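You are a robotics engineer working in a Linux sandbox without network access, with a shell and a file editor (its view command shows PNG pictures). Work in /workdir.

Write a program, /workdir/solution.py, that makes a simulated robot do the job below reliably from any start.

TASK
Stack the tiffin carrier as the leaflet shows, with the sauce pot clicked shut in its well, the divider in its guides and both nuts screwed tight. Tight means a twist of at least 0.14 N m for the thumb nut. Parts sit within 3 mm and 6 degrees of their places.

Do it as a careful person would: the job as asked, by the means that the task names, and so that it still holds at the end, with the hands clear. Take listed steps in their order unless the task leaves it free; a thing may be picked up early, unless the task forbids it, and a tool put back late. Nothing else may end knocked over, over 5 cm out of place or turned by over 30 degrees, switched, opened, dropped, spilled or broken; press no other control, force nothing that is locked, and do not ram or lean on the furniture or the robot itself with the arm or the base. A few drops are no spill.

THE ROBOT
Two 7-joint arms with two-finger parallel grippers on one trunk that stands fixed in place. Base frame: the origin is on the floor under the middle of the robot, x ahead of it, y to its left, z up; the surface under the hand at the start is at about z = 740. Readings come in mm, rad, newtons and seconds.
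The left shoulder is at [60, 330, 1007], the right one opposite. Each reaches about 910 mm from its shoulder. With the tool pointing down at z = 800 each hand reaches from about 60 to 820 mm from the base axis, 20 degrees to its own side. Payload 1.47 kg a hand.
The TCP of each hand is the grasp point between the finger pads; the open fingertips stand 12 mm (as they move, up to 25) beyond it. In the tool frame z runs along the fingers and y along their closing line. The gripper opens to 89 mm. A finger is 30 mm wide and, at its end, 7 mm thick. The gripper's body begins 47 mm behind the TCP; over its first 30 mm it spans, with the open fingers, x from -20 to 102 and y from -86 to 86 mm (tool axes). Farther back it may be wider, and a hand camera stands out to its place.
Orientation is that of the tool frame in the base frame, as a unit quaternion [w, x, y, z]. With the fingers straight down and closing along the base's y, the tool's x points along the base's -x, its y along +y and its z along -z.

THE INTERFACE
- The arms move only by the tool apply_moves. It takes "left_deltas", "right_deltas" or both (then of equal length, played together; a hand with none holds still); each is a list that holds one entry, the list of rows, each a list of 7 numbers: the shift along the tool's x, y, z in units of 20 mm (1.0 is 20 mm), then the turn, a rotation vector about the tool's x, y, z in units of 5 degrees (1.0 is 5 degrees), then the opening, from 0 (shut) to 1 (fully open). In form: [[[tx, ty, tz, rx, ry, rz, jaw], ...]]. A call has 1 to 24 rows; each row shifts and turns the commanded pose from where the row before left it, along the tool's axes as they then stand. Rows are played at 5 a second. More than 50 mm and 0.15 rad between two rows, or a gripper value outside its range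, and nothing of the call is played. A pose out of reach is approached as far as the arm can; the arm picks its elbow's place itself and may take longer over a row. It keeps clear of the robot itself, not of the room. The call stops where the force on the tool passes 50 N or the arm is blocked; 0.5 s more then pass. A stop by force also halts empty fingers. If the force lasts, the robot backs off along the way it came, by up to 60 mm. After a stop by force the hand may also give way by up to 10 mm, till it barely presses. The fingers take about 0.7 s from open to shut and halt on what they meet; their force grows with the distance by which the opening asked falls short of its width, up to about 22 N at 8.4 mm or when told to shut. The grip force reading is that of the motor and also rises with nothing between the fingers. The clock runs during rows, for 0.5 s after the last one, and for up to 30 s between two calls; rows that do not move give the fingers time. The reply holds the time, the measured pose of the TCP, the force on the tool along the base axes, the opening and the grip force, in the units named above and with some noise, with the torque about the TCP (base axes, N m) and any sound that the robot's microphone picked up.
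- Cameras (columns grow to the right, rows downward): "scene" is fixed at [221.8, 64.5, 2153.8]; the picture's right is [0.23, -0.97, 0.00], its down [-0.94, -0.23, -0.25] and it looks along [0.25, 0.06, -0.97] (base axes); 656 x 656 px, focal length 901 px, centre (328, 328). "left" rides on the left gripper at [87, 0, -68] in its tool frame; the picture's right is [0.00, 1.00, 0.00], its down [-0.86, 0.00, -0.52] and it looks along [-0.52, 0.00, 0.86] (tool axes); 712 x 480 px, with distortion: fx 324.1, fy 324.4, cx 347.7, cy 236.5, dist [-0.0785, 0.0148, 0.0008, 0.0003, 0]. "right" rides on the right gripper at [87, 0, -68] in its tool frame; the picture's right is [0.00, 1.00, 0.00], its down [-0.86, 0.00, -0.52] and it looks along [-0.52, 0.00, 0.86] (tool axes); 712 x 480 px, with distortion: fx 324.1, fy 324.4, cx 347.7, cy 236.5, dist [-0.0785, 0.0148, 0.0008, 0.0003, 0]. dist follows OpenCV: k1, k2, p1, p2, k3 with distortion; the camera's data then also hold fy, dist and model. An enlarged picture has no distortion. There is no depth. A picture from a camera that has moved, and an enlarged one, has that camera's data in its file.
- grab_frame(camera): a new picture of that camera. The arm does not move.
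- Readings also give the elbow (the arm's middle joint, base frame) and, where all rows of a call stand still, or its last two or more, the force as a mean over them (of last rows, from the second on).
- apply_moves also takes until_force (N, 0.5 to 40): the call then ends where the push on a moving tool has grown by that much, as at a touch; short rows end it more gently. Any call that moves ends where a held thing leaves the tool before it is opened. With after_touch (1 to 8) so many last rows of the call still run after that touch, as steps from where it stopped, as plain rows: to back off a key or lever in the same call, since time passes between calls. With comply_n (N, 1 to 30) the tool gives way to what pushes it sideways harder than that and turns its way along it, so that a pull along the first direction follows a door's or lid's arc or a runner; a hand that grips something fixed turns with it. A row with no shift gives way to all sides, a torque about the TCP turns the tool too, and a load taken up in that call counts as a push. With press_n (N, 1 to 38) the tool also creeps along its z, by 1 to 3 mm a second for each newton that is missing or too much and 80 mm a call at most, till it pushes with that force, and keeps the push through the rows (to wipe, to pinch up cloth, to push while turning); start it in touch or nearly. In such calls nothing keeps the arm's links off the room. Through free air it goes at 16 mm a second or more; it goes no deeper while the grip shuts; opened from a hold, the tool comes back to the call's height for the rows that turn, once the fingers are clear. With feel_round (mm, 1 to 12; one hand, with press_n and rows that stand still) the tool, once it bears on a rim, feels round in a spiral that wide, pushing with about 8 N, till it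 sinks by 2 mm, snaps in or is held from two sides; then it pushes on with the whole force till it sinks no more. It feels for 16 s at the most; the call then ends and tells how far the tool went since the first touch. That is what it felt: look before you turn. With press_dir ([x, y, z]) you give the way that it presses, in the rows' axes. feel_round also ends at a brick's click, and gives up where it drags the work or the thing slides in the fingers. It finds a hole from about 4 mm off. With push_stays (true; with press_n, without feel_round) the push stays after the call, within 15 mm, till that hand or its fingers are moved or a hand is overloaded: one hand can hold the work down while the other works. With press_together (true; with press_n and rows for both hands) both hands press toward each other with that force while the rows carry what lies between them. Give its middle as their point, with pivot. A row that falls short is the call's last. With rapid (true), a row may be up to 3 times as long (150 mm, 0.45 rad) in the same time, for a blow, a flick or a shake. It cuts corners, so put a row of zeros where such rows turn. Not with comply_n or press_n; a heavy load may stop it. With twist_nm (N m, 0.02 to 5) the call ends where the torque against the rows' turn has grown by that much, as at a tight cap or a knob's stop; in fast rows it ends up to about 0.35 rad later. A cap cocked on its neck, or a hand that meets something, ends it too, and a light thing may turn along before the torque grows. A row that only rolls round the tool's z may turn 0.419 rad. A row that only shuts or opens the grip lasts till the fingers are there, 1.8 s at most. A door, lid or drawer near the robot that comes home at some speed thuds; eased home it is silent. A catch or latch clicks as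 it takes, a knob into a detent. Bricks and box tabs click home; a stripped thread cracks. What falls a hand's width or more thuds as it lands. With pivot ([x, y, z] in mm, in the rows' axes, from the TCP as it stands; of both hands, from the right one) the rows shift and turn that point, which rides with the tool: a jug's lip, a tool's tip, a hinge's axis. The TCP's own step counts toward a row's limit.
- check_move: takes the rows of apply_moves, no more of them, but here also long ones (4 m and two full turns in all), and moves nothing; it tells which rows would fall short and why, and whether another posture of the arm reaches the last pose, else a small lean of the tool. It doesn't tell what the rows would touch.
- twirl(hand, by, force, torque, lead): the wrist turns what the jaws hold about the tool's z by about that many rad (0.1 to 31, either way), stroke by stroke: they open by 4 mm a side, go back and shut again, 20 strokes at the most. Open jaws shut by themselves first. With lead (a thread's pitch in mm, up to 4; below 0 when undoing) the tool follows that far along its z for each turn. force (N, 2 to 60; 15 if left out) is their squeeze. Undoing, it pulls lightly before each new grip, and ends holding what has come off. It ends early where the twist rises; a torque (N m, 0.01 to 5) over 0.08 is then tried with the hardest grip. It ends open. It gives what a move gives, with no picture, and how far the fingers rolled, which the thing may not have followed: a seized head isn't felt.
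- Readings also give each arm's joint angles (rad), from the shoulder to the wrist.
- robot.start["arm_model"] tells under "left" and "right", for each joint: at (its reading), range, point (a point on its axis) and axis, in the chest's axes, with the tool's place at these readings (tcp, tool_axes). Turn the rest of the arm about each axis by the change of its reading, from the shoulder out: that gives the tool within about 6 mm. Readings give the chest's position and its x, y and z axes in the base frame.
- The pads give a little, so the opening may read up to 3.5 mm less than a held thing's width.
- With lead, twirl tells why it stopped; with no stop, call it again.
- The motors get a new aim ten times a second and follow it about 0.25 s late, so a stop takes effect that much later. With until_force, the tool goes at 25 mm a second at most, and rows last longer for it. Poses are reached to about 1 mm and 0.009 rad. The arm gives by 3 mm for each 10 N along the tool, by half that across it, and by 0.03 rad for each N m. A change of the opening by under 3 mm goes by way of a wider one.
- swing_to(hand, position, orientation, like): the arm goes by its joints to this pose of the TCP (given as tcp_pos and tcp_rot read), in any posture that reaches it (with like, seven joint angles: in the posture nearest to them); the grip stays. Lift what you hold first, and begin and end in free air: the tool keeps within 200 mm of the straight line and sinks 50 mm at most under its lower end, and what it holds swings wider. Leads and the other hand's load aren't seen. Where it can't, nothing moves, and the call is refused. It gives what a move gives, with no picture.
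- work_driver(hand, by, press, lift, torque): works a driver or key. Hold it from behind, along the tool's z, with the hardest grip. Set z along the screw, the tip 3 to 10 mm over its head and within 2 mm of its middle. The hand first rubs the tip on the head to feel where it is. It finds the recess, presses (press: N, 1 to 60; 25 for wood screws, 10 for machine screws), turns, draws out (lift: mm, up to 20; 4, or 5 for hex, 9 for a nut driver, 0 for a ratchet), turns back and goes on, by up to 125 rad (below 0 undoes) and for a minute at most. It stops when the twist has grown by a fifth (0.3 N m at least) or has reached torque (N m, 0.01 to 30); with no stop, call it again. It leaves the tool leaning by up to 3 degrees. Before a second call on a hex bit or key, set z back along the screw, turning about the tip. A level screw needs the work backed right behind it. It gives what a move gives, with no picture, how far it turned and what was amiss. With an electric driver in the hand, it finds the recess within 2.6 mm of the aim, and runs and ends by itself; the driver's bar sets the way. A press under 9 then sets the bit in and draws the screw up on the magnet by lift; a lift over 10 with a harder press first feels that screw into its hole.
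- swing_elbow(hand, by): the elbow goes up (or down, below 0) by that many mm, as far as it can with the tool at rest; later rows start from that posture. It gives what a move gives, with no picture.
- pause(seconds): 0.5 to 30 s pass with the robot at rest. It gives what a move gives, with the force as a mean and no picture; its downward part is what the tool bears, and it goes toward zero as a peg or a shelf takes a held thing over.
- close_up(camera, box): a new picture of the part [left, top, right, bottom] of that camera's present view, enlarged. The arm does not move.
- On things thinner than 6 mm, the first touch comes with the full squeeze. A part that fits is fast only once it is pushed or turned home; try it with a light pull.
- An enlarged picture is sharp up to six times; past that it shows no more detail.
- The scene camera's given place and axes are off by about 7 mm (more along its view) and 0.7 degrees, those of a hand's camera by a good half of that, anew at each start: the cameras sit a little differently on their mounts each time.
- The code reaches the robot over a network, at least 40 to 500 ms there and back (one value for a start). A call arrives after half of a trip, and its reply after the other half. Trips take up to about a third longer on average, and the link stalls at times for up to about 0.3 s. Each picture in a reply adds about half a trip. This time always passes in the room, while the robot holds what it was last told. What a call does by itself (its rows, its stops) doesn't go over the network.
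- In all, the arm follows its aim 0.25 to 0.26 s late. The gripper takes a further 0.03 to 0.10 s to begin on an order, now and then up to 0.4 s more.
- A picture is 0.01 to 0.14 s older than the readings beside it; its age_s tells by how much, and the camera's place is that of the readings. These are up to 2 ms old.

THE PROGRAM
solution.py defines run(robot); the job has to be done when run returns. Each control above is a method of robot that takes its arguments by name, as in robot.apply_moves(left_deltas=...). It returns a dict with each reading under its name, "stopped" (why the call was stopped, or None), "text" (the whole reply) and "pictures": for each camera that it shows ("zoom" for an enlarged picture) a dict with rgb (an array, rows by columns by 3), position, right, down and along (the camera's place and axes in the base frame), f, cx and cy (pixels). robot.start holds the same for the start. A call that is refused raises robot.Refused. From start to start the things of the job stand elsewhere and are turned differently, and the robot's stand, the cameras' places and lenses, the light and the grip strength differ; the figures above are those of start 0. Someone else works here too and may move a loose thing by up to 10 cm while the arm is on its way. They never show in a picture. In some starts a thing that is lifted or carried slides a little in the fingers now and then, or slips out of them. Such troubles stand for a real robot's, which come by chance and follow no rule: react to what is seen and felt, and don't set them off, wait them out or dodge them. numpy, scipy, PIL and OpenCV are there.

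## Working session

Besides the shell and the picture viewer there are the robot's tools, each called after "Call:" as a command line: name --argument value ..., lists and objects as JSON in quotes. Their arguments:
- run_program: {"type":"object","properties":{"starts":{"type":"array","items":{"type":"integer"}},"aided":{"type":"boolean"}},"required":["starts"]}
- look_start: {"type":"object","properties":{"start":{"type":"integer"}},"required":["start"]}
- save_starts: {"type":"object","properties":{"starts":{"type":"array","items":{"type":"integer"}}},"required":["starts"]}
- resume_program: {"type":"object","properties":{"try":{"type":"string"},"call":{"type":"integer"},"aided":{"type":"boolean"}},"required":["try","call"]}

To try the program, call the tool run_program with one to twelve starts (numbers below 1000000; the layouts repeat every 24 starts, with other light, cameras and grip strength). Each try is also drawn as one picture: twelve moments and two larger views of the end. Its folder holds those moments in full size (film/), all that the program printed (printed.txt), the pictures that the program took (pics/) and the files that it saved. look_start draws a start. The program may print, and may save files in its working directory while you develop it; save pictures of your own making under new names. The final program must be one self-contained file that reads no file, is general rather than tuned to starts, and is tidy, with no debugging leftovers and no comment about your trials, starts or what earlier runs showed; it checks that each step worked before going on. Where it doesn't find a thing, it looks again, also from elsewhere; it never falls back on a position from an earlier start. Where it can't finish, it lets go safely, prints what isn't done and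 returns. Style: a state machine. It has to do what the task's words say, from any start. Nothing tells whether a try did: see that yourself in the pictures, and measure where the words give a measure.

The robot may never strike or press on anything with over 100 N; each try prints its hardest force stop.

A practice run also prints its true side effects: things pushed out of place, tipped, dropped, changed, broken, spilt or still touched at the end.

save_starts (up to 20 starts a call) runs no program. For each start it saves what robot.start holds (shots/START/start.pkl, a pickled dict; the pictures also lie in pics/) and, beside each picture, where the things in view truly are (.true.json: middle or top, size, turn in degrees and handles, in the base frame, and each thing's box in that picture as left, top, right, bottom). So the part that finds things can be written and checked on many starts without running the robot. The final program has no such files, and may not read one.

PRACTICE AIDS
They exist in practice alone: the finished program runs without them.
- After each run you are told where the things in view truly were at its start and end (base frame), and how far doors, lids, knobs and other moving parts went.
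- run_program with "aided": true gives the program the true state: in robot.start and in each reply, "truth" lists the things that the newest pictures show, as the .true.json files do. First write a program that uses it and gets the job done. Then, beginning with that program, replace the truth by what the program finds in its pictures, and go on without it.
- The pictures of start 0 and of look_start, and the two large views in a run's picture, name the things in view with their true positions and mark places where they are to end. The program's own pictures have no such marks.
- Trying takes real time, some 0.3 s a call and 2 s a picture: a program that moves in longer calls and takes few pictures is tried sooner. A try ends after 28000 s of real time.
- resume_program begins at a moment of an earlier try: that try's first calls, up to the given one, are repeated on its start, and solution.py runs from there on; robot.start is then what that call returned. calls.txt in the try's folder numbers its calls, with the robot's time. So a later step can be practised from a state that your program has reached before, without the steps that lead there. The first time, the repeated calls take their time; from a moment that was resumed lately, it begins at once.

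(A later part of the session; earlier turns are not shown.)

```bash
cd /workdir; cat src/d_room.py src/e_arm.py
```

```text
# ---------------------------------------------------------------------------------------- room

LOOSE_TOP = 48.0
LEAFLET_LEAN = 0.5


def hand_balls(opening):
    """The gripper, its camera and the wrist as balls (x, y, z, radius) in the tool's frame."""
    half, tip = opening / 2, tip_reach(opening)
    knee_y, knee_z = np.interp(opening, (0, 45, 89), (43, 60, 74)), np.interp(opening, (0, 45, 89), (-44, -50, -66))
    balls = [(0, 0, -68, 22), (-42, 0, -95, 23), (92, 0, -76, 19), (74, 0, -90, 8), (60, 0, -100, 8),
             (46, 0, -110, 8), (0, 0, -175, 46), (0, 0, -215, 46), (0, 0, -250, 46)]
    for side in (-1, 1):
        balls += [(x, side * (half + 4), tip - 4, 4.5) for x in (-11, 0, 11)]
        balls += [(x, side * (half + 6), tip - back, 6.5) for x in (-9, 0, 9) for back in (14, 24, 34)]
        balls += [(0, side * (half + 9), tip - 48, 13), (0, side * knee_y, knee_z, 13),
                  (0, side * (half + 9 + knee_y) / 2, (tip - 48 + knee_z) / 2, 12),
                  (0, side * 30, -68, 22), (0, side * 23, -95, 28), (0, side * 14, -130, 37)]
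    return np.array(balls, float)


def load_balls(kind, hold):
    """A held part as balls in the tool's frame."""
    balls = []
    for x, radius, top in kind.bulk:
        size = min(radius, max(top / 2, 6))
        spots = ring(radius - size, top / 2, 12) if radius > size + 2 else np.array([[0, 0, top / 2]])
        balls += [(*centre, size) for centre in moved(hold, spots + X_AXIS * x)]
    return np.array(balls)


class Room:
    """What a hand must keep clear of: the wall, the leaflet, loose things and the carrier."""
    CELL = 4.0

    def __init__(self):
        self.cells = grid_points(WORK_X, WORK_Y, TABLE_Z, self.CELL)
        self.taken = np.zeros(self.cells.shape[:2], bool)
        self.gap_to_loose = self.gap_to_tall = np.full(self.taken.shape, 1e3)
        self.wall_y = WORK_Y[1]
        self.pillars = np.zeros((0, 4))

    def _table(self, view):
        """Which cells the view shows, and which of them as bare table."""
        rgb = ndimage.uniform_filter(view.sample(view.project(self.cells)), (2, 2, 1))
        seen = view.shows(self.cells)
        return seen, seen & (view.likeness(rgb, 'table') > 0.3)

    def _gaps(self, mask):
        return ndimage.distance_transform_edt(~mask) * self.CELL - self.CELL / 2

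    def find_wall(self, view):
        seen, table = self._table(view)
        ys = self.cells[0, :, 1]
        ends = (seen.sum(0) > 15) & (table.sum(0) < 0.15 * seen.sum(0)) & (ys > view.eye[1])
        if ends.any():
            self.wall_y = ys[ends][0]

    def note(self, views, within=None):
        """Take over what these views show of the table, or only the part (middle, radius) of it."""
        seen, table = (np.any(maps, 0) for maps in zip(*map(self._table, views)))
        if within is not None:
            seen &= np.linalg.norm(self.cells[..., :2] - within[0][:2], axis=-1) < within[1]
        self.taken[seen] = ndimage.binary_opening(~table, np.ones((2, 2)))[seen]
        self.gap_to_loose = self._gaps(self.taken)

    def find_leaflet(self, views):
        """Mark the wide patches at the back of the table as tall."""
        table = np.any([self._table(view)[1] for view in views], 0)
        back = ~ndimage.binary_opening(table, np.ones((4, 4))) & (self.cells[..., 0] > 800)
        tall = ndimage.binary_opening(np.pad(back, ((0, 30), (0, 0)), 'edge'), np.ones((30, 36)))[:-30]
        self.gap_to_tall = self._gaps(tall & (self.cells[..., 1] < self.wall_y - 30))

    def is_open_table(self, point):
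        """Whether a loose part could stand here."""
        x, y = point[:2]
        return (self._lookup(self.gap_to_tall, x, y) > 0 and y < self.wall_y
                and all(np.hypot(x - px, y - py) > radius for px, py, radius, _ in self.pillars))

    def clear(self, kind, place, view):
        """Forget the patch that this part covers in the view, so that the fingers may go there."""
        margin = 24.0 if kind is DIVIDER else 9.0
        for x, radius, top in kind.bulk:
            for z in (0, top / 2, top):
                middle = moved(place, [x, 0, z])
                scale = (view.eye[2] - TABLE_Z) / (view.eye[2] - middle[2])
                shadow = view.eye + scale * (middle - view.eye)
                self.taken &= np.linalg.norm(self.cells - shadow, axis=-1) > scale * radius + margin
        self.gap_to_loose = self._gaps(self.taken)

    def set_carrier(self, frame, stacked):
        """Let the frame and the parts on it, given as (kind, pose), stand in the way."""
        self.pillars = np.array([(*moved(place, [x, 0, 0])[:2], radius, place[2, 3] + top)
                                 for kind, place in [(FRAME, frame), *stacked] for x, radius, top in kind.bulk])

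    def _lookup(self, gaps, x, y):
        rows = np.clip(np.rint((x - WORK_X[0]) / self.CELL).astype(int), 0, gaps.shape[0] - 1)
        columns = np.clip(np.rint((y - WORK_Y[0]) / self.CELL).astype(int), 0, gaps.shape[1] - 1)
        return gaps[rows, columns]

    def free_round(self, points):
        """The width of bare table round each point."""
        x, y = points[..., 0], points[..., 1]
        gaps = [self._lookup(self.gap_to_loose, x, y), self.wall_y - y]
        gaps += [np.hypot(x - px, y - py) - radius for px, py, radius, _ in self.pillars]
        return np.minimum.reduce(gaps)

    def clearance(self, tools, balls, loose=True, lowest_pillar=0.0):
        """The least gap between these balls, at each of the tool's poses, and the room."""
        x, y, z = np.concatenate([moved(tool, balls[:, :3]) for tool in tools]).T
        radii = np.tile(balls[:, 3], len(tools))
        gaps = [self.wall_y - y, self._lookup(self.gap_to_tall, x - LEAFLET_LEAN * (z - TABLE_Z), y)]
        if loose:
            gaps.append(np.maximum(self._lookup(self.gap_to_loose, x, y), z - TABLE_Z - LOOSE_TOP))
        for px, py, radius, top in self.pillars[self.pillars[:, 3] > lowest_pillar]:
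            beside, above = np.hypot(x - px, y - py) - radius, z - top
            gaps.append(np.hypot(np.maximum(beside, 0), np.maximum(above, 0)))
        return float((np.minimum.reduce(gaps) - radii).min())


# ---------------------------------------------------------------------------------------- arms

FULL_OPENING = 89.0
CRUISE_Z = 1025.0
LONGEST_REACH = 641.0
JOINT_AXES = np.array([Z_AXIS, Y_AXIS] * 3 + [Z_AXIS])
FLANGE_TO_TOOL = np.diag([-1.0, -1.0, 1.0])


def euler_zyz(rotation):
    return np.array([np.arctan2(rotation[1, 2], rotation[0, 2]), np.arccos(np.clip(rotation[2, 2], -1, 1)),
                     np.arctan2(rotation[2, 1], -rotation[2, 0])])


class Linkage:
    """The kinematics of one arm, from the robot's own model of it."""

    def __init__(self, model, chest):
        place, points, axes = np.eye(4), [], []
        for point, axis, angle in zip(np.array(model['point']), unit(np.array(model['axis'])), model['at']):
            points.append(moved(place, point))
            axes.append(place[:3, :3] @ axis)
            place = place @ pose(point - turn(-angle * axis) @ point, turn(-angle * axis))
        self.shoulder = np.array(chest) + points[1]
        self.upper, self.fore = points[3] - points[1], points[5] - points[3]
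        self.hand = moved(place, model['tcp']) - points[5]
        self.signs = np.sign((np.array(axes) * JOINT_AXES).sum(1))
        self.low, self.high = np.array(model['range']).T
        self.outward = np.sign(self.shoulder[1])

    def forward(self, joints):
        """The tool's pose, and the middles of the elbow's and the wrist's housings."""
        turns = list(itertools.accumulate(map(turn, JOINT_AXES * (self.signs * joints)[:, None]), np.matmul))
        elbow = self.shoulder + turns[2] @ self.upper
        wrist = elbow + turns[3] @ self.fore
        housings = [elbow + 100 * self.outward * turns[3][:, 1], wrist + 50 * self.outward * turns[4][:, 1]]
        return pose(wrist + turns[5] @ self.hand, turns[6] @ FLANGE_TO_TOOL), np.array(housings)

    def stretch(self, tool):
        """About how far the wrist is from the shoulder at this pose."""
        along = tool[:3, 2]
        way = tool[:3, 3] - self.hand[2] * along - self.shoulder
        level = unit(way * [1, 1, 0])
        return np.linalg.norm(way + self.hand[0] * unit(level - (level @ along) * along))

    def solve(self, tool, swivel):
        """The postures that reach a pose with the elbow swung in from the top by `swivel`."""
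        if self.stretch(tool) > LONGEST_REACH + 4:
            return []
        along, upper, fore = tool[:3, 2], np.linalg.norm(self.upper), np.linalg.norm(self.fore)
        way = tool[:3, 3] - self.hand[2] * along - self.shoulder
        forearm = unit(way * [1, 1, 0])
        for _ in range(10):
            wrist = way + self.hand[0] * unit(forearm - (forearm @ along) * along)
            length, ray = min(np.linalg.norm(wrist), upper + fore - 1), unit(wrist)
            up = unit(Z_AXIS - ray[2] * ray)
            bend = np.cos(swivel) * up - np.sin(swivel) * self.outward * np.cross(up, ray)
            share = (upper ** 2 - fore ** 2 + length ** 2) / (2 * length)
            elbow = share * ray + np.sqrt(max(upper ** 2 - share ** 2, 0)) * bend
            hinge = np.cross(bend, ray)
            forearm = turn(-hinge * np.arctan2(self.fore[0], self.fore[2])) @ unit(wrist - elbow)
        spine = turn(-hinge * np.arctan2(self.upper[0], self.upper[2])) @ unit(elbow)
        upper_arm = np.column_stack([np.cross(hinge, spine), hinge, spine])
        bent = np.arctan2(forearm @ upper_arm[:, 0], forearm @ spine) % (2 * np.pi)
        at_wrist = euler_zyz((upper_arm @ turn(Y_AXIS * bent)).T @ tool[:3, :3] @ FLANGE_TO_TOOL)
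        if np.linalg.norm(wrist) > LONGEST_REACH or at_wrist[1] < 0.25 or abs(at_wrist[0]) > 1.8:
            return []
        at_shoulder = euler_zyz(upper_arm)
        mirrored = wrap(at_shoulder * [1, -1, 1] + [np.pi, 0, np.pi])
        postures = [self.signs * np.r_[first, bent, at_wrist] for first in (at_shoulder, mirrored)]
        return [q for q in postures if (q > self.low + 0.2).all() and (q < self.high - 0.2).all()]


class Camera:
    """A hand's camera: where it sits, how it renders colour, and its pictures."""

    def __init__(self, robot, arm):
        self.robot, self.name, self.arm = robot, arm.side, arm
        self.shot = robot.start['pictures'][arm.side]
        given = pose(self.shot['position'], np.column_stack([self.shot[k] for k in ('right', 'down', 'along')]))
        self.mount = inverse(arm.tool) @ given
        self.scale, self.neutral, self.calibrated = 1.0, (0.0, 0.0), False
        self.neutral = neutral_tint(self.view(self.shot))

    def view(self, shot):
        tool = self.arm.tool
        return View(shot, tool @ self.mount, self.scale, self.neutral, tool, self.arm.width)

    def aimed(self, target, distance, heading, lean):
        """The tool's pose at which this camera looks at a point from that far."""
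        rotation = tool_down(heading, lean, heading)
        return pose(target - rotation @ (self.mount[:3, 3] + distance * self.mount[:3, 2]), rotation)

    def wide(self):
        self.arm.rest()
        return self.view(self.robot.grab_frame(camera=self.name)['pictures'][self.name])

    def close(self, points, margin):
        """An enlarged picture of these points with `margin` mm round them."""
        self.arm.rest()
        whole = self.view(self.shot)
        pixels = whole.project(points)
        spare = margin * whole.focal[0] / np.maximum(whole.depth(points), 30)[:, None]
        low, high = np.maximum((pixels - spare).min(0), 0), np.minimum((pixels + spare).max(0), whole.size)
        size = whole.size * np.clip(((high - low) / whole.size).max(), 1 / 6, 1)
        corner = np.clip((low + high - size) / 2, 0, whole.size - size)
        box = [int(round(value)) for value in (*corner, *(corner + size))]
        return self.view(self.robot.close_up(camera=self.name, box=box)['pictures']['zoom'])

    def of(self, edges, place, margin=8.0):
        """An enlarged picture of a model's edges."""
        return self.close(edge_points(edges, place, (self.arm.tool @ self.mount)[:3, 3]), margin)


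@dataclass
class Readings:
    """The robot's newest readings, shared by both arms."""
    values: dict


class Arm:
    """One arm with its gripper and camera."""

    def __init__(self, robot, side, readings, room):
        self.robot, self.side, self.readings, self.room = robot, side, readings, room
        self.linkage = Linkage(robot.start['arm_model'][side], robot.start['chest position'])
        self.swivels = (30 * DEG, 50 * DEG) if side == 'left' else (0.0, -20 * DEG)
        self.opening = FULL_OPENING
        self.load = None
        self.at_rest = True
        self.aim = self.tool
        self.camera = Camera(robot, self)

    def reading(self, name):
        return np.array(self.readings.values[f'{self.side}_{name}'], float)

    @property
    def tool(self):
        return pose(self.reading('tcp_pos'), Rotation.from_quat(np.roll(self.reading('tcp_rot'), -1)).as_matrix())

    @property
    def width(self):
        return float(self.reading('width'))

    @property
    def balls(self):
        hand = hand_balls(max(self.width, self.opening))
        return hand if self.load is None else np.vstack([hand, load_balls(*self.load)])

    def call(self, control, **arguments):
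        """Use one of the robot's controls, keep its readings, and return why it stopped, if it did."""
        try:
            reply = getattr(self.robot, control)(**arguments)
        except self.robot.Refused as refusal:
            raise Trouble(f'the {self.side} arm refused a move: {refusal}') from None
        self.readings.values, self.at_rest = reply, control == 'pause'
        if not self.at_rest:
            self.aim = self.tool
        return reply['stopped']

    def rest(self):
        if not self.at_rest:
            self.call('pause', seconds=0.5)

    def force(self, seconds=0.6):
        """The mean force on the tool at rest, along the base's axes."""
        self.call('pause', seconds=seconds)
        return self.reading('mean force')

    def play(self, path, **options):
        """Move through these poses, one row each; return why the move stopped, if it did.

        Rows start from the commanded pose, which the measured one scatters round; `aim` keeps track of it.
        """
        rows = []
        for before, after in zip([self.aim, *path], path):
            step = inverse(before) @ after
            row = [*(step[:3, 3] / 20), *(rotvec_of(step) / (5 * DEG)), self.opening / FULL_OPENING]
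            rows.append([float(value) for value in row])
        for first in range(0, len(rows), 24):
            stop = self.call('apply_moves', **{f'{self.side}_deltas': [rows[first:first + 24]]}, **options)
            if stop:
                return stop
        yields = 'comply_n' in options or 'press_n' in options
        if not yields and np.linalg.norm(path[-1][:3, 3] - self.tool[:3, 3]) < 3:
            self.aim = between(path[-1], self.tool, 0.2)
        return None

    def line(self, goal, step, start=None):
        start = self.aim if start is None else start
        count = max(np.linalg.norm(goal[:3, 3] - start[:3, 3]) / step,
                    np.linalg.norm(rotvec_of(inverse(start) @ goal)) / min(0.12, 0.01 * step), 1)
        count = int(np.ceil(count))
        return [between(start, goal, (k + 1) / count) for k in range(count)]

    def glide(self, *goals, step=25.0):
        """Move along straight lines through free air."""
        path = []
        for goal in goals:
            path += self.line(goal, step, path[-1] if path else None)
        stop = self.play(path)
        if stop:
            raise Trouble(f'the {self.side} hand was stopped: {stop}')

    def grip(self, opening):
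        self.opening = float(np.clip(opening, 0, FULL_OPENING))
        self.play([self.aim] * 2)

    def wall_gap(self, joints):
        return self.room.wall_y - 45 - self.linkage.forward(joints)[1][:, 1].max()

    def posture(self, tool):
        """Joint angles for a pose that keep the arm off the wall, near the present ones; or None."""
        now = self.reading('joint angles')
        for swivel in self.swivels:
            postures = [q for q in self.linkage.solve(tool, swivel) if self.wall_gap(q) > 22]
            if postures:
                return min(postures, key=lambda q: np.abs(q - now)[:3].sum() + 2 * (q[1] < 0))
        return None

    def column(self, tool):
        """Poses from this one up to cruising height, drawn in as far as the arm's reach demands."""
        poses = [tool]
        limit = max(self.linkage.stretch(tool), LONGEST_REACH - 12)
        while poses[-1][2, 3] < CRUISE_Z - 1:
            higher = raised(poses[-1], min(25.0, CRUISE_Z - poses[-1][2, 3]))
            while self.linkage.stretch(higher) > limit + 2:
                higher = shifted(higher, 2 * unit((self.linkage.shoulder - higher[:3, 3]) * [1, 1, 0]))
            poses.append(higher)
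        return poses

    def rise(self):
        poses = self.column(self.tool)[1:]
        if poses:
            self.glide(*poses, step=30)

    def _swing_is_safe(self, start, end):
        postures = [start + share * (end - start) for share in np.linspace(0, 1, 25)]
        tools = [self.linkage.forward(q)[0] for q in postures]
        ends = [min(self.room.clearance([tool], self.balls) for tool in (tools[0], tools[-1])),
                min(self.wall_gap(q) for q in (start, end))]
        places = np.array([tool[:3, 3] for tool in tools])
        strays = np.linalg.norm(places - np.linspace(places[0], places[-1], len(places)), axis=1)
        return (self.room.clearance(tools, self.balls) > min(25, ends[0] - 3) and strays.max() < 120
                and min(map(self.wall_gap, postures)) > min(15, ends[1] - 3)
                and places[:, 2].min() > min(places[0, 2], places[-1, 2]) - 35)

    def _route(self, start, end, depth=0):
        """Postures to swing through from one to another, each swing checked against the room."""
        if self._swing_is_safe(start, end):
            return [end]
        halfway = self.linkage.forward((start + end) / 2)[0]
        first, last = (self.linkage.forward(q)[0][:3, 3] for q in (start, end))
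        middle = (first + last) / 2
        middle[2] = max(middle[2], CRUISE_Z)
        for share in (0.0, 0.5, 1.0) if depth < 3 else ():
            via = self.posture(pose(middle + share * ([480, 0.5 * self.linkage.shoulder[1], 1060] - middle),
                                    halfway[:3, :3]))
            before = None if via is None else self._route(start, via, depth + 1)
            after = None if before is None else self._route(via, end, depth + 1)
            if after is not None:
                return before + after
        return None

    def swing(self, goal):
        """Go to a pose through free air by the joints."""
        end = self.posture(goal)
        route = None if end is None else self._route(self.reading('joint angles'), end)
        if route is None:
            raise Trouble(f'the {self.side} arm has no clear way to {np.round(goal[:3, 3])}')
        for joints in route:
            tool = goal if joints is end else self.linkage.forward(joints)[0]
            stop = self.call('swing_to', hand=self.side, position=tool[:3, 3].tolist(), like=joints.tolist(),
                             orientation=np.roll(Rotation.from_matrix(tool[:3, :3]).as_quat(), 1).tolist())
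            if stop:
                raise Trouble(f'the {self.side} arm was stopped: {stop}')

    def travel(self, goal):
        """Rise, swing over and come down to a pose."""
        self.rise()
        column = self.column(goal)
        self.swing(column[-1])
        if len(column) > 1:
            self.glide(*column[-2::-1], step=30)


    def bearing(self, point):
        way = point - self.linkage.shoulder
        return np.arctan2(way[1], way[0])

    def can_be_at(self, tool, gap=15.0):
        """Whether the arm reaches this pose from above with room to spare round the hand."""
        column = self.column(tool) if self.posture(tool) is not None else None
        return (column is not None and self.posture(column[-1]) is not None
                and self.room.clearance(column, self.balls) > gap)

    def viewpoint(self, target, distance):
        """A pose from which the camera looks at a point, as nearly from straight above as may be."""
        for lean in (31, 20, 42, 10, 53, 0, 64):
            for swerve in (0, 40, -40, 80, -80, 120, -120):
                tool = self.camera.aimed(target, distance, self.bearing(target) + swerve * DEG, lean * DEG)
                if self.can_be_at(tool, 25):
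                    return tool
        raise Trouble(f'the {self.side} hand cannot look at {np.round(target)}')

    def park(self):
        outward = self.linkage.outward
        place = [330, 260, 1060] if outward > 0 else [270, -480, 1060]
        self.travel(pose(place, tool_down(self.bearing(np.array(place)) - outward * 100 * DEG)))

    def lower(self, goal, step, force, **options):
        """Move toward a pose till something is touched; returns whether it was."""
        return bool(self.play(self.line(goal, step), until_force=force, **options))
```

```bash
cd /workdir; cat src/f_job.py; cat dev/harness.py
```

```text
# ------------------------------------------------------------------------------------ planning

@dataclass
class Pick:
    """A way to take a part: by which arm, with which grip, and where the tool sits on the part."""
    arm: Arm
    grip: Grip
    on_part: np.ndarray
    lean: float

    @property
    def opening(self):
        return min(self.grip.width + 2 * self.grip.margin, FULL_OPENING)

    def hover(self, place, back=55.0):
        tool = place @ self.on_part @ pose((0, 0, -back))
        while self.arm.linkage.stretch(tool) > LONGEST_REACH - 6 and back > 0:
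            tool = shifted(tool, 3 * unit((self.arm.linkage.shoulder - tool[:3, 3]) * [1, 1, 0]))
            back -= 3
        return tool

    def room_at(self, place):
        """The least gap round the open hand on its way down to the part; -inf if it is out of reach."""
        tool = place @ self.on_part
        if self.arm.posture(tool) is None:
            return -np.inf
        column = self.arm.column(self.hover(place))
        if self.arm.posture(column[0]) is None or self.arm.posture(column[-1]) is None:
            return -np.inf
        way = [between(tool, column[0], share) for share in (0, 0.25, 0.5, 0.75)] + column
        return self.arm.room.clearance(way, hand_balls(self.opening))


def ease(arm, tool):
    """How comfortable a pose is for the arm: away from full stretch and from its wrist's stop."""
    joints = arm.posture(tool)
    if joints is None:
        return -np.inf
    return -max(0, arm.linkage.stretch(tool) - 600) / 8 - 3 * max(0, abs(joints[6]) - 2.2) - 0.3 * abs(joints[6])


def best_pick(arm, kind, place, lean, grips):
    """The roomiest and easiest pick at this lean, or None."""
    rated = []
    for pick in (Pick(arm, grip, on_part, lean) for grip in grips for on_part in grip.tools(lean)):
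        gap = pick.room_at(place)
        if gap > 2:
            rated.append((ease(arm, place @ pick.on_part) + min(gap, 15), pick))
    return max(rated, key=lambda entry: entry[0])[1] if rated else None


def seats(step, base):
    """All poses at which a step's part sits right on the thing at `base`."""
    middle = moved(level_pose(base[:3, 3], yaw_of(base)), [step.x, 0, 0])
    turns = np.arange(24) * 15 * DEG if step.kind.round else (0, np.pi)
    return [level_pose([*middle[:2], TABLE_Z + step.z], yaw_of(base) + step.yaw + extra) for extra in turns]


def over_posts(tool, kind, hold):
    """The tool raised till the part that it holds clears the posts."""
    lowest = moved(tool @ hold, kind.outline)[:, 2].min()
    return raised(tool, TABLE_Z + POST_TOP + 14 - lowest)


def best_seat(arm, step, base, hold, opening):
    """The seat that leaves the hand most room beside the posts, or None."""
    rated = []
    for seat in seats(step, base):
        tool = seat @ inverse(hold)
        top = over_posts(tool, step.kind, hold)
        comfort = min(ease(arm, tool), ease(arm, top))
        if comfort > -np.inf:
            way = [between(tool, top, share) for share in np.linspace(0, 1, 12)]
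            gap = np.inf if step.kind is NUT else arm.room.clearance(
                way, hand_balls(opening), loose=False, lowest_pillar=TABLE_Z + POST_TOP - 1)
            if gap > 1:
                rated.append((comfort + min(gap, 15), seat))
    return max(rated, key=lambda entry: entry[0])[1] if rated else None


def lookout(arm, top, edges, base):
    """The pose near `top` from which most of the model at `base` shows past the hand's load."""
    kind, hold = arm.load
    rated = []
    for back, aside in itertools.product((0, 45, 90), (0, -60, 60, -120, 120)):
        tool = top @ pose((-back, aside, 0))
        view = View(arm.camera.shot, tool @ arm.camera.mount, tool=tool, opening=arm.width)
        view.hide(moved(tool @ hold, kind.outline))
        share = view.shows(edge_points(edges, base, view.eye), 12).mean()
        rated.append((share - np.hypot(back, aside) / 1500, tool))
    for _, tool in sorted(rated, key=lambda entry: -entry[0]):
        if arm.can_be_at(tool, 8):
            return tool
    raise Trouble('the hand finds no place to look at the carrier from')


def likeliest(points):
    """One point for each cluster of sightings, the most often seen first."""
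    clusters = []
    for point in points:
        near = [cluster for cluster in clusters if np.linalg.norm(cluster[0] - point) < 30]
        if near:
            near[0].append(point)
        else:
            clusters.append([point])
    return [np.mean(cluster, 0) for cluster in sorted(clusters, key=len, reverse=True)]


def relay_place(pick, assembler, kind, place):
    """A free spot where this pick can set the part down and the assembling arm can take it upright."""
    room = assembler.room
    points = grid_points((380, 720), (-160, 420), TABLE_Z, 20).reshape(-1, 3)
    width = room.free_round(points) - kind.radius
    span = np.linalg.norm((points - assembler.linkage.shoulder)[:, :2], axis=1)
    merit = np.minimum(width, 45) - np.linalg.norm(points - place[:3, 3], axis=1) / 10
    merit[(width < 12) | (span > 640)] = -np.inf
    for index in np.argsort(-merit)[:min(40, np.isfinite(merit).sum())]:
        for swerve in (0, 25, -25, 50, -50):
            target = level_pose(points[index], yaw_of(place) + swerve * DEG)
            if pick.room_at(target) > 6 and best_pick(assembler, kind, target, 0.0, kind.grips[:1]):
                return target
    raise Trouble(f'there is no free spot to set the {kind.name} down')


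# ------------------------------------------------------------------------------- state machine

STATIONS = [np.array([x, y, TABLE_Z]) for x, y in ((620, 330), (520, 60), (700, -85), (740, 180), (430, 330), (420, -60))]


class State(Enum):
    SURVEY = auto()
    CALIBRATE = auto()
    FIND = auto()
    PICK = auto()
    RELAY = auto()
    ALIGN = auto()
    INSERT = auto()
    PRESS = auto()
    SCREW = auto()
    CHECK = auto()
    RECOVER = auto()
    FINISH = auto()
    DONE = auto()


class Job:
    """The state machine. Each state is a method that returns the next state."""

    def __init__(self, robot):
        self.room = Room()
        readings = Readings(robot.start)
        self.left, self.right = (Arm(robot, side, readings, self.room) for side in ('left', 'right'))
        self.arm = self.left
        self.sighted = {}
        self.stacked = []
        self.frame = self.place = self.pick = self.relay_to = self.seat = None
        self.state = State.SURVEY

    @property
    def step(self):
        return STEPS[len(self.stacked)]

    def run(self):
        while self.state is not State.DONE:
            self.state = getattr(self, 'state_' + self.state.name.lower())()

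    # ---- looking

    def look_down(self, point, distance):
        self.arm.travel(self.arm.viewpoint(point, distance))
        view = self.arm.camera.wide()
        self.room.note([view], (point, 0.6 * distance))
        return view

    def measure(self, kind, guess, slack):
        """The exact pose of a part that stands level near `guess`, or None if it isn't there."""
        camera = self.arm.camera
        view = camera.of(kind.edges, guess, slack + 4)
        place, agreement = fit([view], kind.edges, guess, on_table(kind, slack))
        if not camera.calibrated:
            fine = freedom(np.eye(3), (5, 5, 5), (0.02, 0.02, 0.02))
            agreement = fit([view], kind.edges, place, freedom(np.eye(3), (2, 2, 6)), fine)[1]
        return place if agreement > 0.55 else None

    def sight(self, view, kind):
        places = spot(view, kind, self.sighted.get(kind, ()))
        return [place for place in places if kind is FRAME or self.room.is_open_table(place[:3, 3])]

    def locate(self, kind):
        """Look where a part was last seen, then all over the table, and return its pose."""
        for point in [*self.sighted[kind], *STATIONS]:
            view = self.look_down(point, 380)
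            for rough in sorted(self.sight(view, kind), key=lambda place: np.linalg.norm(place[:3, 3] - point)):
                if np.linalg.norm(rough[:3, 3] - point) > 40:
                    point, view = rough[:3, 3], self.look_down(rough[:3, 3], 380)
                place = self.measure(kind, rough, 10)
                if place is not None:
                    self.room.clear(kind, place, view)
                    self.sighted[kind].insert(0, place[:3, 3])
                    return place
        raise Trouble(f'the {kind.name} is nowhere to be seen')

    def set_frame(self, frame):
        self.frame = frame
        self.room.set_carrier(frame, self.stacked)

    def use(self, arm):
        if arm is not self.arm:
            self.arm.park()
            self.arm = arm

    # ---- states

    def state_survey(self):
        self.room.find_wall(self.left.camera.view(self.left.camera.shot))
        self.right.park()
        self.left.park()
        views = [self.look_down(point, 400) for point in STATIONS[:3]]
        self.room.find_leaflet(views)
        self.room.note(views)
        for kind in {FRAME, *(step.kind for step in STEPS)}:
            self.sighted[kind] = likeliest([rough[:3, 3] for view in views for rough in self.sight(view, kind)])
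        self.set_frame(self.locate(FRAME))
        return State.CALIBRATE

    def calibrate(self, arm, tin):
        views = []
        middle = tin[:3, 3] + Z_AXIS * TIN_HEIGHT
        for number, swerve in enumerate(np.linspace(-140, 140, 8) * DEG):
            leans = (0, 15, 30) if number % 2 else (35, 20, 5)
            distances = (200, 250, 300) if number % 4 < 2 else (320, 260, 200)
            tools = (arm.camera.aimed(middle, distance, arm.bearing(middle) + swerve, lean * DEG)
                     for lean in leans for distance in distances)
            tool = next((tool for tool in tools if arm.can_be_at(tool, 30)), None)
            if tool is not None:
                arm.swing(tool)
                views.append(arm.camera.of(tin_edges, tin, 18))
        if len(views) < 4 or calibrate(views, tin) < 0.8:
            raise Trouble(f'the {arm.side} camera could not be calibrated')
        arm.camera.mount, arm.camera.scale = inverse(views[0].tool) @ views[0].camera, views[0].scale
        arm.camera.calibrated = True

    def state_calibrate(self):
        self.calibrate(self.left, self.locate(GREEN_TIN))
        tin = self.locate(PINK_TIN)
        self.use(self.right)
        self.calibrate(self.right, tin)
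        self.use(self.left)
        self.set_frame(self.locate(FRAME))
        return State.FIND

    def state_find(self):
        self.use(self.left)
        kind = self.step.kind
        self.place = self.locate(kind)
        self.pick = best_pick(self.left, kind, self.place, 0.0, kind.grips[:1])
        self.relay_to = None
        for lean, arm in itertools.product(np.arange(0, 55, 10) * DEG, (self.left, self.right)):
            if self.pick is None:
                self.pick = best_pick(arm, kind, self.place, lean, kind.grips)
                if self.pick:
                    self.relay_to = relay_place(self.pick, self.left, kind, self.place)
        if self.pick is None:
            raise Trouble(f'the {kind.name} is out of reach')
        return State.PICK

    def state_pick(self):
        arm, pick, kind = self.pick.arm, self.pick, self.step.kind
        self.use(arm)
        arm.grip(pick.opening)
        arm.travel(pick.hover(self.place))
        self.place = self.measure(kind, self.place, 4)
        if self.place is None:
            raise Trouble(f'the {kind.name} is no longer where it was')
        tool = self.place @ pick.on_part
        arm.glide(tool @ pose((0, 0, -35)), step=15)
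        if arm.lower(tool, 5, 6):
            raise Trouble(f'the fingers met something beside the {kind.name}')
        arm.grip(0)
        if abs(arm.width - pick.grip.width + 1.75) > 3.5:
            raise Trouble(f'the fingers closed to {arm.width} mm on the {kind.name}')
        arm.rest()
        arm.load = kind, inverse(arm.tool) @ self.place
        self.measure_hold()
        arm.glide(raised(arm.aim, 25), step=8)
        return State.ALIGN if self.relay_to is None else State.RELAY

    def state_relay(self):
        arm, (kind, hold) = self.arm, self.arm.load
        arm.travel(raised(self.relay_to, 60) @ inverse(hold))
        self.measure_hold()
        tool = self.relay_to @ inverse(arm.load[1])
        arm.glide(raised(tool, 8), step=12)
        arm.lower(raised(tool, -4), 1, 2)
        self.sighted[kind].insert(0, self.relay_to[:3, 3])
        arm.grip(self.pick.opening)
        arm.load = None
        arm.glide(arm.aim @ pose((0, 0, -50)), step=15)
        return State.FIND

    def measure_hold(self):
        arm = self.arm
        kind, hold = arm.load
        view = arm.camera.of(kind.edges, arm.tool @ hold, 8)
        loose = freedom(view.tool, (4, 0, 4), (0, 0.08, 0))
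        fine = freedom(view.tool, (2, 0.3, 2), (0.01, 0.04, 0.01))
        place, agreement = fit([view], kind.edges, view.tool @ hold, loose, fine, view.tool[:3, 3])
        if agreement < 0.3:
            raise Trouble(f'the {kind.name} does not show in the fingers')
        arm.load = kind, inverse(view.tool) @ place

    def base(self):
        """The model and the pose of the thing that this step's part goes onto."""
        if self.step.onto is FRAME:
            lowest = max([30] + [place[2, 3] + kind.height + 6 - TABLE_Z for kind, place in self.stacked
                                 if kind in TINS])
            lowest = HANDLE_Z + BAR_TOP + 2 if self.step.kind is NUT else lowest
            return (lambda eye: post_edges(eye, lowest)), self.frame
        return self.step.onto.edges, next(place for kind, place in self.stacked if kind is self.step.onto)

    def state_align(self):
        arm, step = self.arm, self.step
        edges, base = self.base()
        kind, hold = arm.load
        seat = best_seat(arm, step, base, hold, self.pick.grip.width + 8)
        if seat is None:
            raise Trouble(f'the hand cannot bring the {kind.name} to its seat')
        arm.travel(lookout(arm, over_posts(seat @ inverse(hold), kind, hold), edges, base))
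        self.measure_hold()
        view = arm.camera.of(edges, base, 8)
        view.hide(moved(view.tool @ arm.load[1], kind.outline))
        base, agreement = fit([view], edges, base, on_table(step.onto, 3))
        self.seat = min(seats(step, base), key=lambda other: abs(wrap(yaw_of(other) - yaw_of(seat))))
        arm.glide(over_posts(self.seat @ inverse(arm.load[1]), kind, arm.load[1]))
        return State.INSERT

    def state_insert(self):
        arm, step = self.arm, self.step

        def tool_at(height):
            return raised(self.seat, height) @ inverse(arm.load[1])

        arm.glide(tool_at(step.entry + 25), tool_at(step.entry + 8), step=15)
        self.measure_hold()
        arm.glide(tool_at(step.entry + 4), step=4)
        if step.kind is NUT:
            arm.lower(tool_at(step.entry - 8), 1, 3)
            return State.SCREW
        touched = arm.lower(tool_at(step.entry - 5), 1, 3)
        print('entry', touched, (arm.tool @ arm.load[1])[2, 3] - self.seat[2, 3])
        if step.entry > 12 and not touched:
            touched = arm.lower(tool_at(8), 4, 8, comply_n=2)
            print('slide', touched, (arm.tool @ arm.load[1])[2, 3] - self.seat[2, 3])
        if not touched:
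            touched = arm.lower(tool_at(-8), 1, 4)
        arm.rest()
        height = (arm.tool @ arm.load[1])[2, 3] - self.seat[2, 3]
        print('seated at', touched, height)
        arm.camera.wide()
        if height > 7 or not touched:
            raise Trouble('not seated')
        arm.grip(self.pick.grip.width + 8)
        arm.load = None
        arm.glide(raised(arm.aim, 40), step=10)
        return State.PRESS if step.kind is STOPPER else State.CHECK

    def state_press(self):
        arm = self.arm
        arm.grip(0)
        top = pose(self.seat[:3, 3] + Z_AXIS * (15 + tip_reach(0)), arm.tool[:3, :3])
        arm.glide(raised(top, 10), step=10)
        arm.lower(raised(top, -2), 1, 3)
        for _ in range(10):
            arm.glide(raised(arm.aim, -1.5), step=0.5)
            if arm.force()[2] > 30:
                break
        arm.glide(raised(top, 40), step=10)
        return State.CHECK

    def state_screw(self):
        arm = self.arm
        arm.camera.wide()
        arm.call('twirl', hand=arm.side, by=6.0, force=15, torque=0.2, lead=1.0)
        arm.camera.wide()
        return State.DONE

    def state_check(self):
        arm, kind = self.arm, self.step.kind
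        arm.glide(raised(arm.tool, 30), step=15)
        view = arm.camera.of(kind.edges, self.seat, 10)
        loose = freedom(np.eye(3), (3, 3, 5))
        fine = freedom(np.eye(3), (2, 2, 4), (0.03, 0.03, 0 if kind.round else 0.03))
        place, agreement = fit([view], kind.edges, self.seat, loose, fine)
        self.stacked.append((kind, place))
        self.set_frame(self.frame)
        return State.FIND if len(self.stacked) < len(STEPS) else State.FINISH

    def state_finish(self):
        self.arm.park()
        return State.DONE


def run(robot):
    Job(robot).run()


# ================================================================ development harness
import sys, pickle, time, traceback, os, io
np.set_printoptions(precision=2, suppress=True, linewidth=200)
NAMES={'tiffin frame':FRAME,'green tiffin tin':GREEN_TIN,'yellow tiffin tin':YELLOW_TIN,'pink tiffin tin':PINK_TIN,'divider':DIVIDER,'sauce pot':POT,'sauce pot stopper':STOPPER,'tiffin lid':LID,'tiffin handle':HANDLE,'thumb nut':NUT}
class Spy:
    def __init__(s, robot): s.r=robot; s.start=robot.start; s.Refused=robot.Refused; s.n=0; s.truth=None; s.side='left'; s.pic=0
    def __getattr__(s, name):
        f=getattr(s.r,name)
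        def g(**k):
            s.n+=1
            try: r=f(**k)
            except s.r.Refused as e: print(f'  #{s.n} {name} REFUSED',e,{a:b for a,b in k.items() if 'deltas' not in a}); raise
            side=k.get('hand') or k.get('camera') or ('right' if 'right_deltas' in k else 'left' if 'left_deltas' in k else s.side); s.side=side
            if 'truth' in r: s.truth=r['truth']
            if name in('grab_frame','close_up'): print(f'  #{s.n} {name} {k.get("box","")}'); s.pic=s.n; return r
            rows=k.get(side+'_deltas',[[]])[0]; opt={a:b for a,b in k.items() if a not in('hand','position','orientation','like','seconds') and 'deltas' not in a}
            known=('t:','left_','right_','chest','left joints allow','right joints allow')
            extra=' | '.join(l for l in r['text'].split('\n') if l and not l.startswith(known))
            if side+'_tcp_pos' in r:
                print(f'  #{s.n} {r["t"]:.0f}s {name[:5]}{len(rows) or ""} {side[0]} {r[side+"_tcp_pos"]} w{r[side+"_width"]} F{r.get(side+"_mean force",r[side+"_wrist_force"])} M{r[side+"_ft_torque"]} {opt or ""} {extra[:400]}')
            else: print(f'  #{s.n} {name} {r["text"][:400]}')
            return r
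        return g
class Saver(pickle.Pickler):
    def persistent_id(s,o):
        if isinstance(o,Spy): return ('robot',0)
        if isinstance(o,State): return ('state',o.name)
        if isinstance(o,Step): return ('step',STEPS.index(o))
        if isinstance(o,(Kind,type)) or callable(o):
            for n,v in globals().items():
                if v is o and (isinstance(o,Kind) or getattr(o,'__module__',None)==Job.__module__): return ('global',n)
class Loader(pickle.Unpickler):
    def persistent_load(s,p):
        return SPY if p[0]=='robot' else State[p[1]] if p[0]=='state' else STEPS[p[1]] if p[0]=='step' else globals()[p[1]]
_view_init=View.__init__
def _vi(s,shot,*a,**k): _view_init(s,shot,*a,**k); s.shot=shot; s.n=SPY.pic if SPY else 0
View.__init__=_vi; SPY=None; QUIET=[0]
_fit=fit
def true_of(kind,near):
    ts=[t for t in (SPY.truth or []) if NAMES.get(t['name']) is kind] if not isinstance(SPY.truth,dict) else [t for t in SPY.truth['things'] if NAMES.get(t['name']) is kind]
    return min(ts,key=lambda t:np.linalg.norm(np.array(t['centre'][:2])-near[:2])) if ts else None
def fit(views,edges,guess,loose,fine=None,origin=None):
    place,ag=_fit(views,edges,guess,loose,fine,origin)
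    if QUIET[0]: return place,ag
    who=sys._getframe(1).f_code.co_name; name=getattr(edges,'__name__','posts').replace('<lambda>','posts')
    d=inverse(guess)@place
    print(f' FIT {who} {name} #{views[-1].n} at {place[:3,3]} yaw {yaw_of(place)/DEG:.1f} tilt {tilt_of(place)/DEG:.1f} moved {place[:3,3]-guess[:3,3]} {rotvec_of(d)/DEG} agree {ag:.2f}')
    if PICTURES:
        for v in views:
            cv2.imwrite(f'f{v.n:04d}_{who}_{name}.jpg',overlay(v,[(edges,place)],v.shot['rgb']))
            keep=dict(shot={k:x for k,x in v.shot.items() if k!='rgb'},camera=v.camera,scale=v.scale,neutral=v.neutral,tool=v.tool,mask=np.packbits(v.mask),guess=guess,place=place,loose=loose,fine=fine,origin=origin,edges=name,who=who,n=v.n)
            FITS.append(keep)
    return place,ag
FITS=[]
_calibrate=calibrate
def calibrate(views,tin):
    m0=inverse(views[0].tool)@views[0].camera; QUIET[0]=1
    try: ag=_calibrate(views,tin)
    finally: QUIET[0]=0
    d=inverse(m0)@inverse(views[0].tool)@views[0].camera
    print(f' CAL {len(views)} views agree {ag:.2f} shift {d[:3,3]} turn {rotvec_of(d)/DEG} scale {views[0].scale:.4f}'); return ag
_spot=spot
def spot(view,kind,*a,**k):
    f=_spot(view,kind,*a,**k); print(f' SPOT #{view.n} {kind.name}:',' '.join(f'{p[:2,3].round()}' for p in f)); return f
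def dump_room(job):
    r=job.room; im=np.full(r.taken.shape+(3,),230,np.uint8); im[r.taken]=(60,60,60); im[r.gap_to_tall<0]=(0,0,200); im[:,r.cells[0,:,1]>=r.wall_y]=(200,100,0)
    cv2.imwrite(f'room{SPY.n:04d}.png',cv2.resize(im[::-1,::-1],None,fx=2,fy=2,interpolation=cv2.INTER_NEAREST))
def _wrap_state(name):
    f=getattr(Job,name)
    def g(job):
        SPY.t0=time.time()
        print(f'== {name} step {len(job.stacked)} call {SPY.n}')
        if SAVE:
            with open(f's{SPY.n}.pkl','wb') as o: Saver(o).dump(job)
        if name in('state_pick','state_calibrate'): dump_room(job)
        if name=='state_pick': p=job.pick; print(' PICK',p.arm.side,'lean',round(p.lean/DEG),'at',(job.place@p.on_part)[:3,3],'heading',round(yaw_of(job.place@p.on_part)/DEG),'gap',round(p.room_at(job.place),1),'relay',None if job.relay_to is None else job.relay_to[:2,3])
        if STOP and STOP(job): return State.DONE
        try: return f(job)
        except Trouble as e: print('!! TROUBLE',name,e); raise
    setattr(Job,name,g)
for _n in [n for n in vars(Job) if n.startswith('state_')]: _wrap_state(_n)
def run(robot):
    global SPY
    real=sys.stdout; sys.stdout=open('out.txt','w',buffering=1); SPY=Spy(robot)
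    try:
        if RESUME:
            job=Loader(open(RESUME,'rb')).load(); SPY.n=int(os.path.basename(RESUME)[1:-4])
            for a in(job.left,job.right): a.at_rest=False
            job.left.rest()
        else: job=Job(SPY)
        (EXPERIMENT or Job.run)(job)
    except Exception: traceback.print_exc(file=sys.stdout); print(traceback.format_exc()[-300:],file=real)
    finally:
        pickle.dump(FITS,open('fits.pkl','wb')); sys.stdout=real
        print(''.join(l for l in open('out.txt') if l.startswith(('!!','Not done')))[-600:])
```

```bash
cd /workdir; cat > solution.py <<'E'
import time, numpy as np
def run(robot):
    print('begin', time.time())
    def t(name, f):
        a=time.time(); r=f(); print(f'{name}: {time.time()-a:.2f} real, t={r.get("t")}, pics={list(r.get("pictures",{}))}')
        return r
    t('pause .5', lambda: robot.pause(seconds=0.5))
    t('pause .5', lambda: robot.pause(seconds=0.5))
    t('pause 5', lambda: robot.pause(seconds=5))
    t('rows1', lambda: robot.apply_moves(left_deltas=[[[0,0,0,0,0,0,1]]]))
    t('rows1', lambda: robot.apply_moves(left_deltas=[[[0,0,0.1,0,0,0,1]]]))
    t('rows20', lambda: robot.apply_moves(left_deltas=[[[0,0,0.1,0,0,0,1]]*20]))
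    t('rows20 until', lambda: robot.apply_moves(left_deltas=[[[0,0,-0.1,0,0,0,1]]*20],until_force=5))
    t('grab', lambda: robot.grab_frame(camera='left'))
    t('grab', lambda: robot.grab_frame(camera='left'))
    t('grab scene', lambda: robot.grab_frame(camera='scene'))
    t('close', lambda: robot.close_up(camera='left',box=[200,100,400,235]))
    t('close', lambda: robot.close_up(camera='left',box=[100,100,500,370]))
    t('close scene', lambda: robot.close_up(camera='scene',box=[200,100,400,300]))
    t('check', lambda: robot.check_move(left_deltas=[[[0,0,1,0,0,0,1]]]))
    p=robot.start['left_tcp_pos']
    t('swing', lambda: robot.swing_to(hand='left',position=[p[0]+100,p[1],p[2]],orientation=list(robot.start['left_tcp_rot'])))
    r=t('twirl', lambda: robot.twirl(hand='left',by=6,lead=1))
    print(r['text'][-600:])
    print('end', time.time())
E
```

```text
(no output)
```

Call:
run_program --starts '[0,1]'

```text
start 0: the program ran to its end; ended at 26 s after 16 calls; force stops 0; side effects: none; picture: runs/011_start0/film.png
truly, at the start (base frame, mm): tiffin frame middle [605.0, 175.0, 832.0], turned -86.0 degrees; green tiffin tin middle [427.0, 404.0, 762.0], turned -100.0 degrees; yellow tiffin tin middle [774.0, 336.0, 762.0], turned -87.0 degrees; pink tiffin tin middle [547.0, -111.0, 762.0], turned -106.0 degrees; divider middle [715.0, 97.0, 761.0], turned -91.0 degrees; sauce pot middle [785.0, 88.0, 752.0], turned -12.0 degrees; tiffin lid middle [715.0, -46.0, 752.0], turned -97.0 degrees; tiffin handle middle [766.0, -169.0, 761.0], turned 16.0 degrees; sauce pot stopper middle [471.0, 110.0, 747.0], turned 154.0 degrees; thumb nut middle [534.0, 293.0, 748.0], turned -172.0 degrees; thumb nut middle [596.0, 349.0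, 748.0], turned -76.0 degrees; pink hood middle [560.0, -255.0, 763.0], turned -90.0 degrees; teal hood middle [645.0, -255.0, 763.0], turned -90.0 degrees; divider holder middle [715.0, 97.0, 748.0], turned -91.0 degrees; pink collar middle [560.0, -340.0, 749.0], turned -90.0 degrees; yellow hood middle [730.0, -255.0, 763.0], turned -90.0 degrees
truly, at the end (base frame, mm): tiffin frame middle [605.0, 175.0, 832.0], turned -86.0 degrees; green tiffin tin middle [427.0, 404.0, 762.0], turned -100.0 degrees; yellow tiffin tin middle [774.0, 336.0, 762.0], turned -87.0 degrees; pink tiffin tin middle [547.0, -111.0, 762.0], turned -106.0 degrees; divider middle [715.0, 97.0, 761.0], turned -91.0 degrees; sauce pot middle [785.0, 88.0, 752.0], turned -12.0 degrees; tiffin lid middle [715.0, -46.0, 752.0], turned -97.0 degrees; tiffin handle middle [766.0, -169.0, 761.0], turned 16.0 degrees; sauce pot stopper middle [471.0, 110.0, 747.0], turned 154.0 degrees; thumb nut middle [534.0, 293.0, 748.0], turned -172.0 degrees; thumb nut middle [596.0, 349.0, 748.0], turned -76.0 degrees; pink hood middle [560.0, -255.0, 763.0], turned -90.0 degrees; teal hood middle [645.0, -255.0, 763.0], turned -90.0 degrees; divider holder middle [715.0, 97.0, 748.0], turned -91.0 degrees; pink collar middle [560.0, -340.0, 749.0], turned -90.0 degrees; yellow hood middle [730.0, -255.0, 763.0], turned -90.0 degrees
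begin 1797873346.69929
pause .5: 1.35 real, t=1.2, pics=[]
pause .5: 1.27 real, t=2.4, pics=[]
pause 5: 5.49 real, t=8.1, pics=[]
rows1: 1.65 real, t=9.0, pics=[]
rows1: 1.20 real, t=9.9, pics=[]
rows20: 5.29 real, t=14.6, pics=[]
rows20 until: 4.64 real, t=19.4, pics=[]
grab: 1.80 real, t=None, pics=['left']
grab: 1.58 real, t=None, pics=['left']
grab scene: 1.16 real, t=None, pics=['scene']
close: 1.40 real, t=None, pics=['zoom']
close: 1.46 real, t=None, pics=['zoom']
close scene: 1.27 real, t=None, pics=['zoom']
check: 0.40 real, t=None, pics=[]
swing: 1.44 real, t=23.6, pics=[]
twirl: 2.57 real, t=26.4, pics=[]
ngles: [-2.054, -1.201, 1.119, 1.784, 1.091, 1.899, 2.281]
left_elbow: [223.2, 115.1, 1135.5]
right_tcp_pos: [459.7, -54.6, 1022.0]
right_tcp_rot: [0.0, 0.0, 1.0, 0.0]
right_wrist_force: [0.2, 0.6, 0.4]
right_mean force: [0.11, -0.06, 0.23]
right_ft_torque: [0.0, 0.05, 0.01]
right_width: 88.5
right_grasp_force: 0.0
right_joint angles: [0.538, 0.024, 0.066, 1.854, -0.002, 1.264, -2.538]
right_elbow: [111.3, -297.7, 1298.0]
chest position: [0.1, 0.0, 1006.9]
chest axes: [[1.0, 0.0, 0.0], [0.0, 1.0, 0.0], [0.0, 0.0, 1.0]]
fingers rolled: 0.0
strokes: 0
stopped: the jaws are shut, and hold nothing
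end 1797873380.6794164

start 1: the program ran to its end; ended at 25 s after 16 calls; force stops 0; side effects: none; picture: runs/011_start1/film.png
truly, at the start (base frame, mm): tiffin frame middle [641.0, 175.0, 832.0], turned -97.0 degrees; green tiffin tin middle [422.0, 373.0, 762.0], turned 34.0 degrees; yellow tiffin tin middle [736.0, 388.0, 762.0], turned -107.0 degrees; pink tiffin tin middle [495.0, -118.0, 762.0], turned 130.0 degrees; divider middle [766.0, 188.0, 761.0], turned -86.0 degrees; sauce pot middle [404.0, 157.0, 752.0], turned 170.0 degrees; tiffin lid middle [751.0, 0.0, 752.0], turned -95.0 degrees; tiffin handle middle [790.0, -143.0, 761.0], turned -1.0 degrees; sauce pot stopper middle [423.0, 46.0, 747.0], turned -160.0 degrees; thumb nut middle [617.0, 11.0, 748.0], turned 87.0 degrees; thumb nut middle [531.0, 155.0, 748.0], turned -166.0 degrees; pink hood middle [560.0, -255.0, 763.0], turned -90.0 degrees; teal hood middle [645.0, -255.0, 763.0], turned -90.0 degrees; pink collar middle [560.0, -340.0, 749.0], turned -90.0 degrees; yellow hood middle [730.0, -255.0, 763.0], turned -90.0 degrees; teal collar middle [645.0, -340.0, 749.0], turned -90.0 degrees
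truly, at the end (base frame, mm): tiffin frame middle [641.0, 175.0, 832.0], turned -97.0 degrees; green tiffin tin middle [422.0, 373.0, 762.0], turned 34.0 degrees; yellow tiffin tin middle [736.0, 388.0, 762.0], turned -107.0 degrees; pink tiffin tin middle [495.0, -118.0, 762.0], turned 130.0 degrees; divider middle [766.0, 188.0, 761.0], turned -86.0 degrees; sauce pot middle [404.0, 157.0, 752.0], turned 170.0 degrees; tiffin lid middle [751.0, 0.0, 752.0], turned -95.0 degrees; tiffin handle middle [790.0, -143.0, 761.0], turned -1.0 degrees; sauce pot stopper middle [423.0, 46.0, 747.0], turned -160.0 degrees; thumb nut middle [617.0, 11.0, 748.0], turned 87.0 degrees; thumb nut middle [531.0, 155.0, 748.0], turned -166.0 degrees; pink hood middle [560.0, -255.0, 763.0], turned -90.0 degrees; teal hood middle [645.0, -255.0, 763.0], turned -90.0 degrees; pink collar middle [560.0, -340.0, 749.0], turned -90.0 degrees; yellow hood middle [730.0, -255.0, 763.0], turned -90.0 degrees; divider holder middle [766.0, 188.0, 748.0], turned -86.0 degrees
begin 1797873346.8209147
pause .5: 1.35 real, t=1.2, pics=[]
pause .5: 1.26 real, t=2.3, pics=[]
pause 5: 5.48 real, t=7.9, pics=[]
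rows1: 1.72 real, t=8.8, pics=[]
rows1: 1.09 real, t=9.6, pics=[]
rows20: 4.43 real, t=14.2, pics=[]
rows20 until: 3.77 real, t=18.9, pics=[]
grab: 1.74 real, t=None, pics=['left']
grab: 1.71 real, t=None, pics=['left']
grab scene: 1.38 real, t=None, pics=['scene']
close: 1.46 real, t=None, pics=['zoom']
close: 1.36 real, t=None, pics=['zoom']
close scene: 1.15 real, t=None, pics=['zoom']
check: 0.28 real, t=None, pics=[]
swing: 1.63 real, t=22.6, pics=[]
twirl: 2.14 real, t=25.3, pics=[]
s: [-1.948, -1.194, 1.052, 1.878, 1.025, 1.904, 2.262]
left_elbow: [198.6, 102.5, 1139.0]
right_tcp_pos: [460.7, -39.6, 1021.0]
right_tcp_rot: [0.0, 0.0, 1.0, 0.0]
right_wrist_force: [0.4, 0.2, -0.5]
right_mean force: [0.11, -0.05, 0.04]
right_ft_torque: [0.01, 0.02, -0.01]
right_width: 88.9
right_grasp_force: 0.1
right_joint angles: [0.278, 0.061, 0.361, 1.817, -0.023, 1.267, -2.498]
right_elbow: [118.5, -290.2, 1299.6]
chest position: [-0.2, 0.0, 1006.9]
chest axes: [[1.0, 0.0, 0.0], [0.0, 1.0, 0.0], [0.0, 0.0, 1.0]]
fingers rolled: 0.0
strokes: 0
stopped: the jaws are shut, and hold nothing
end 1797873378.7840245
```

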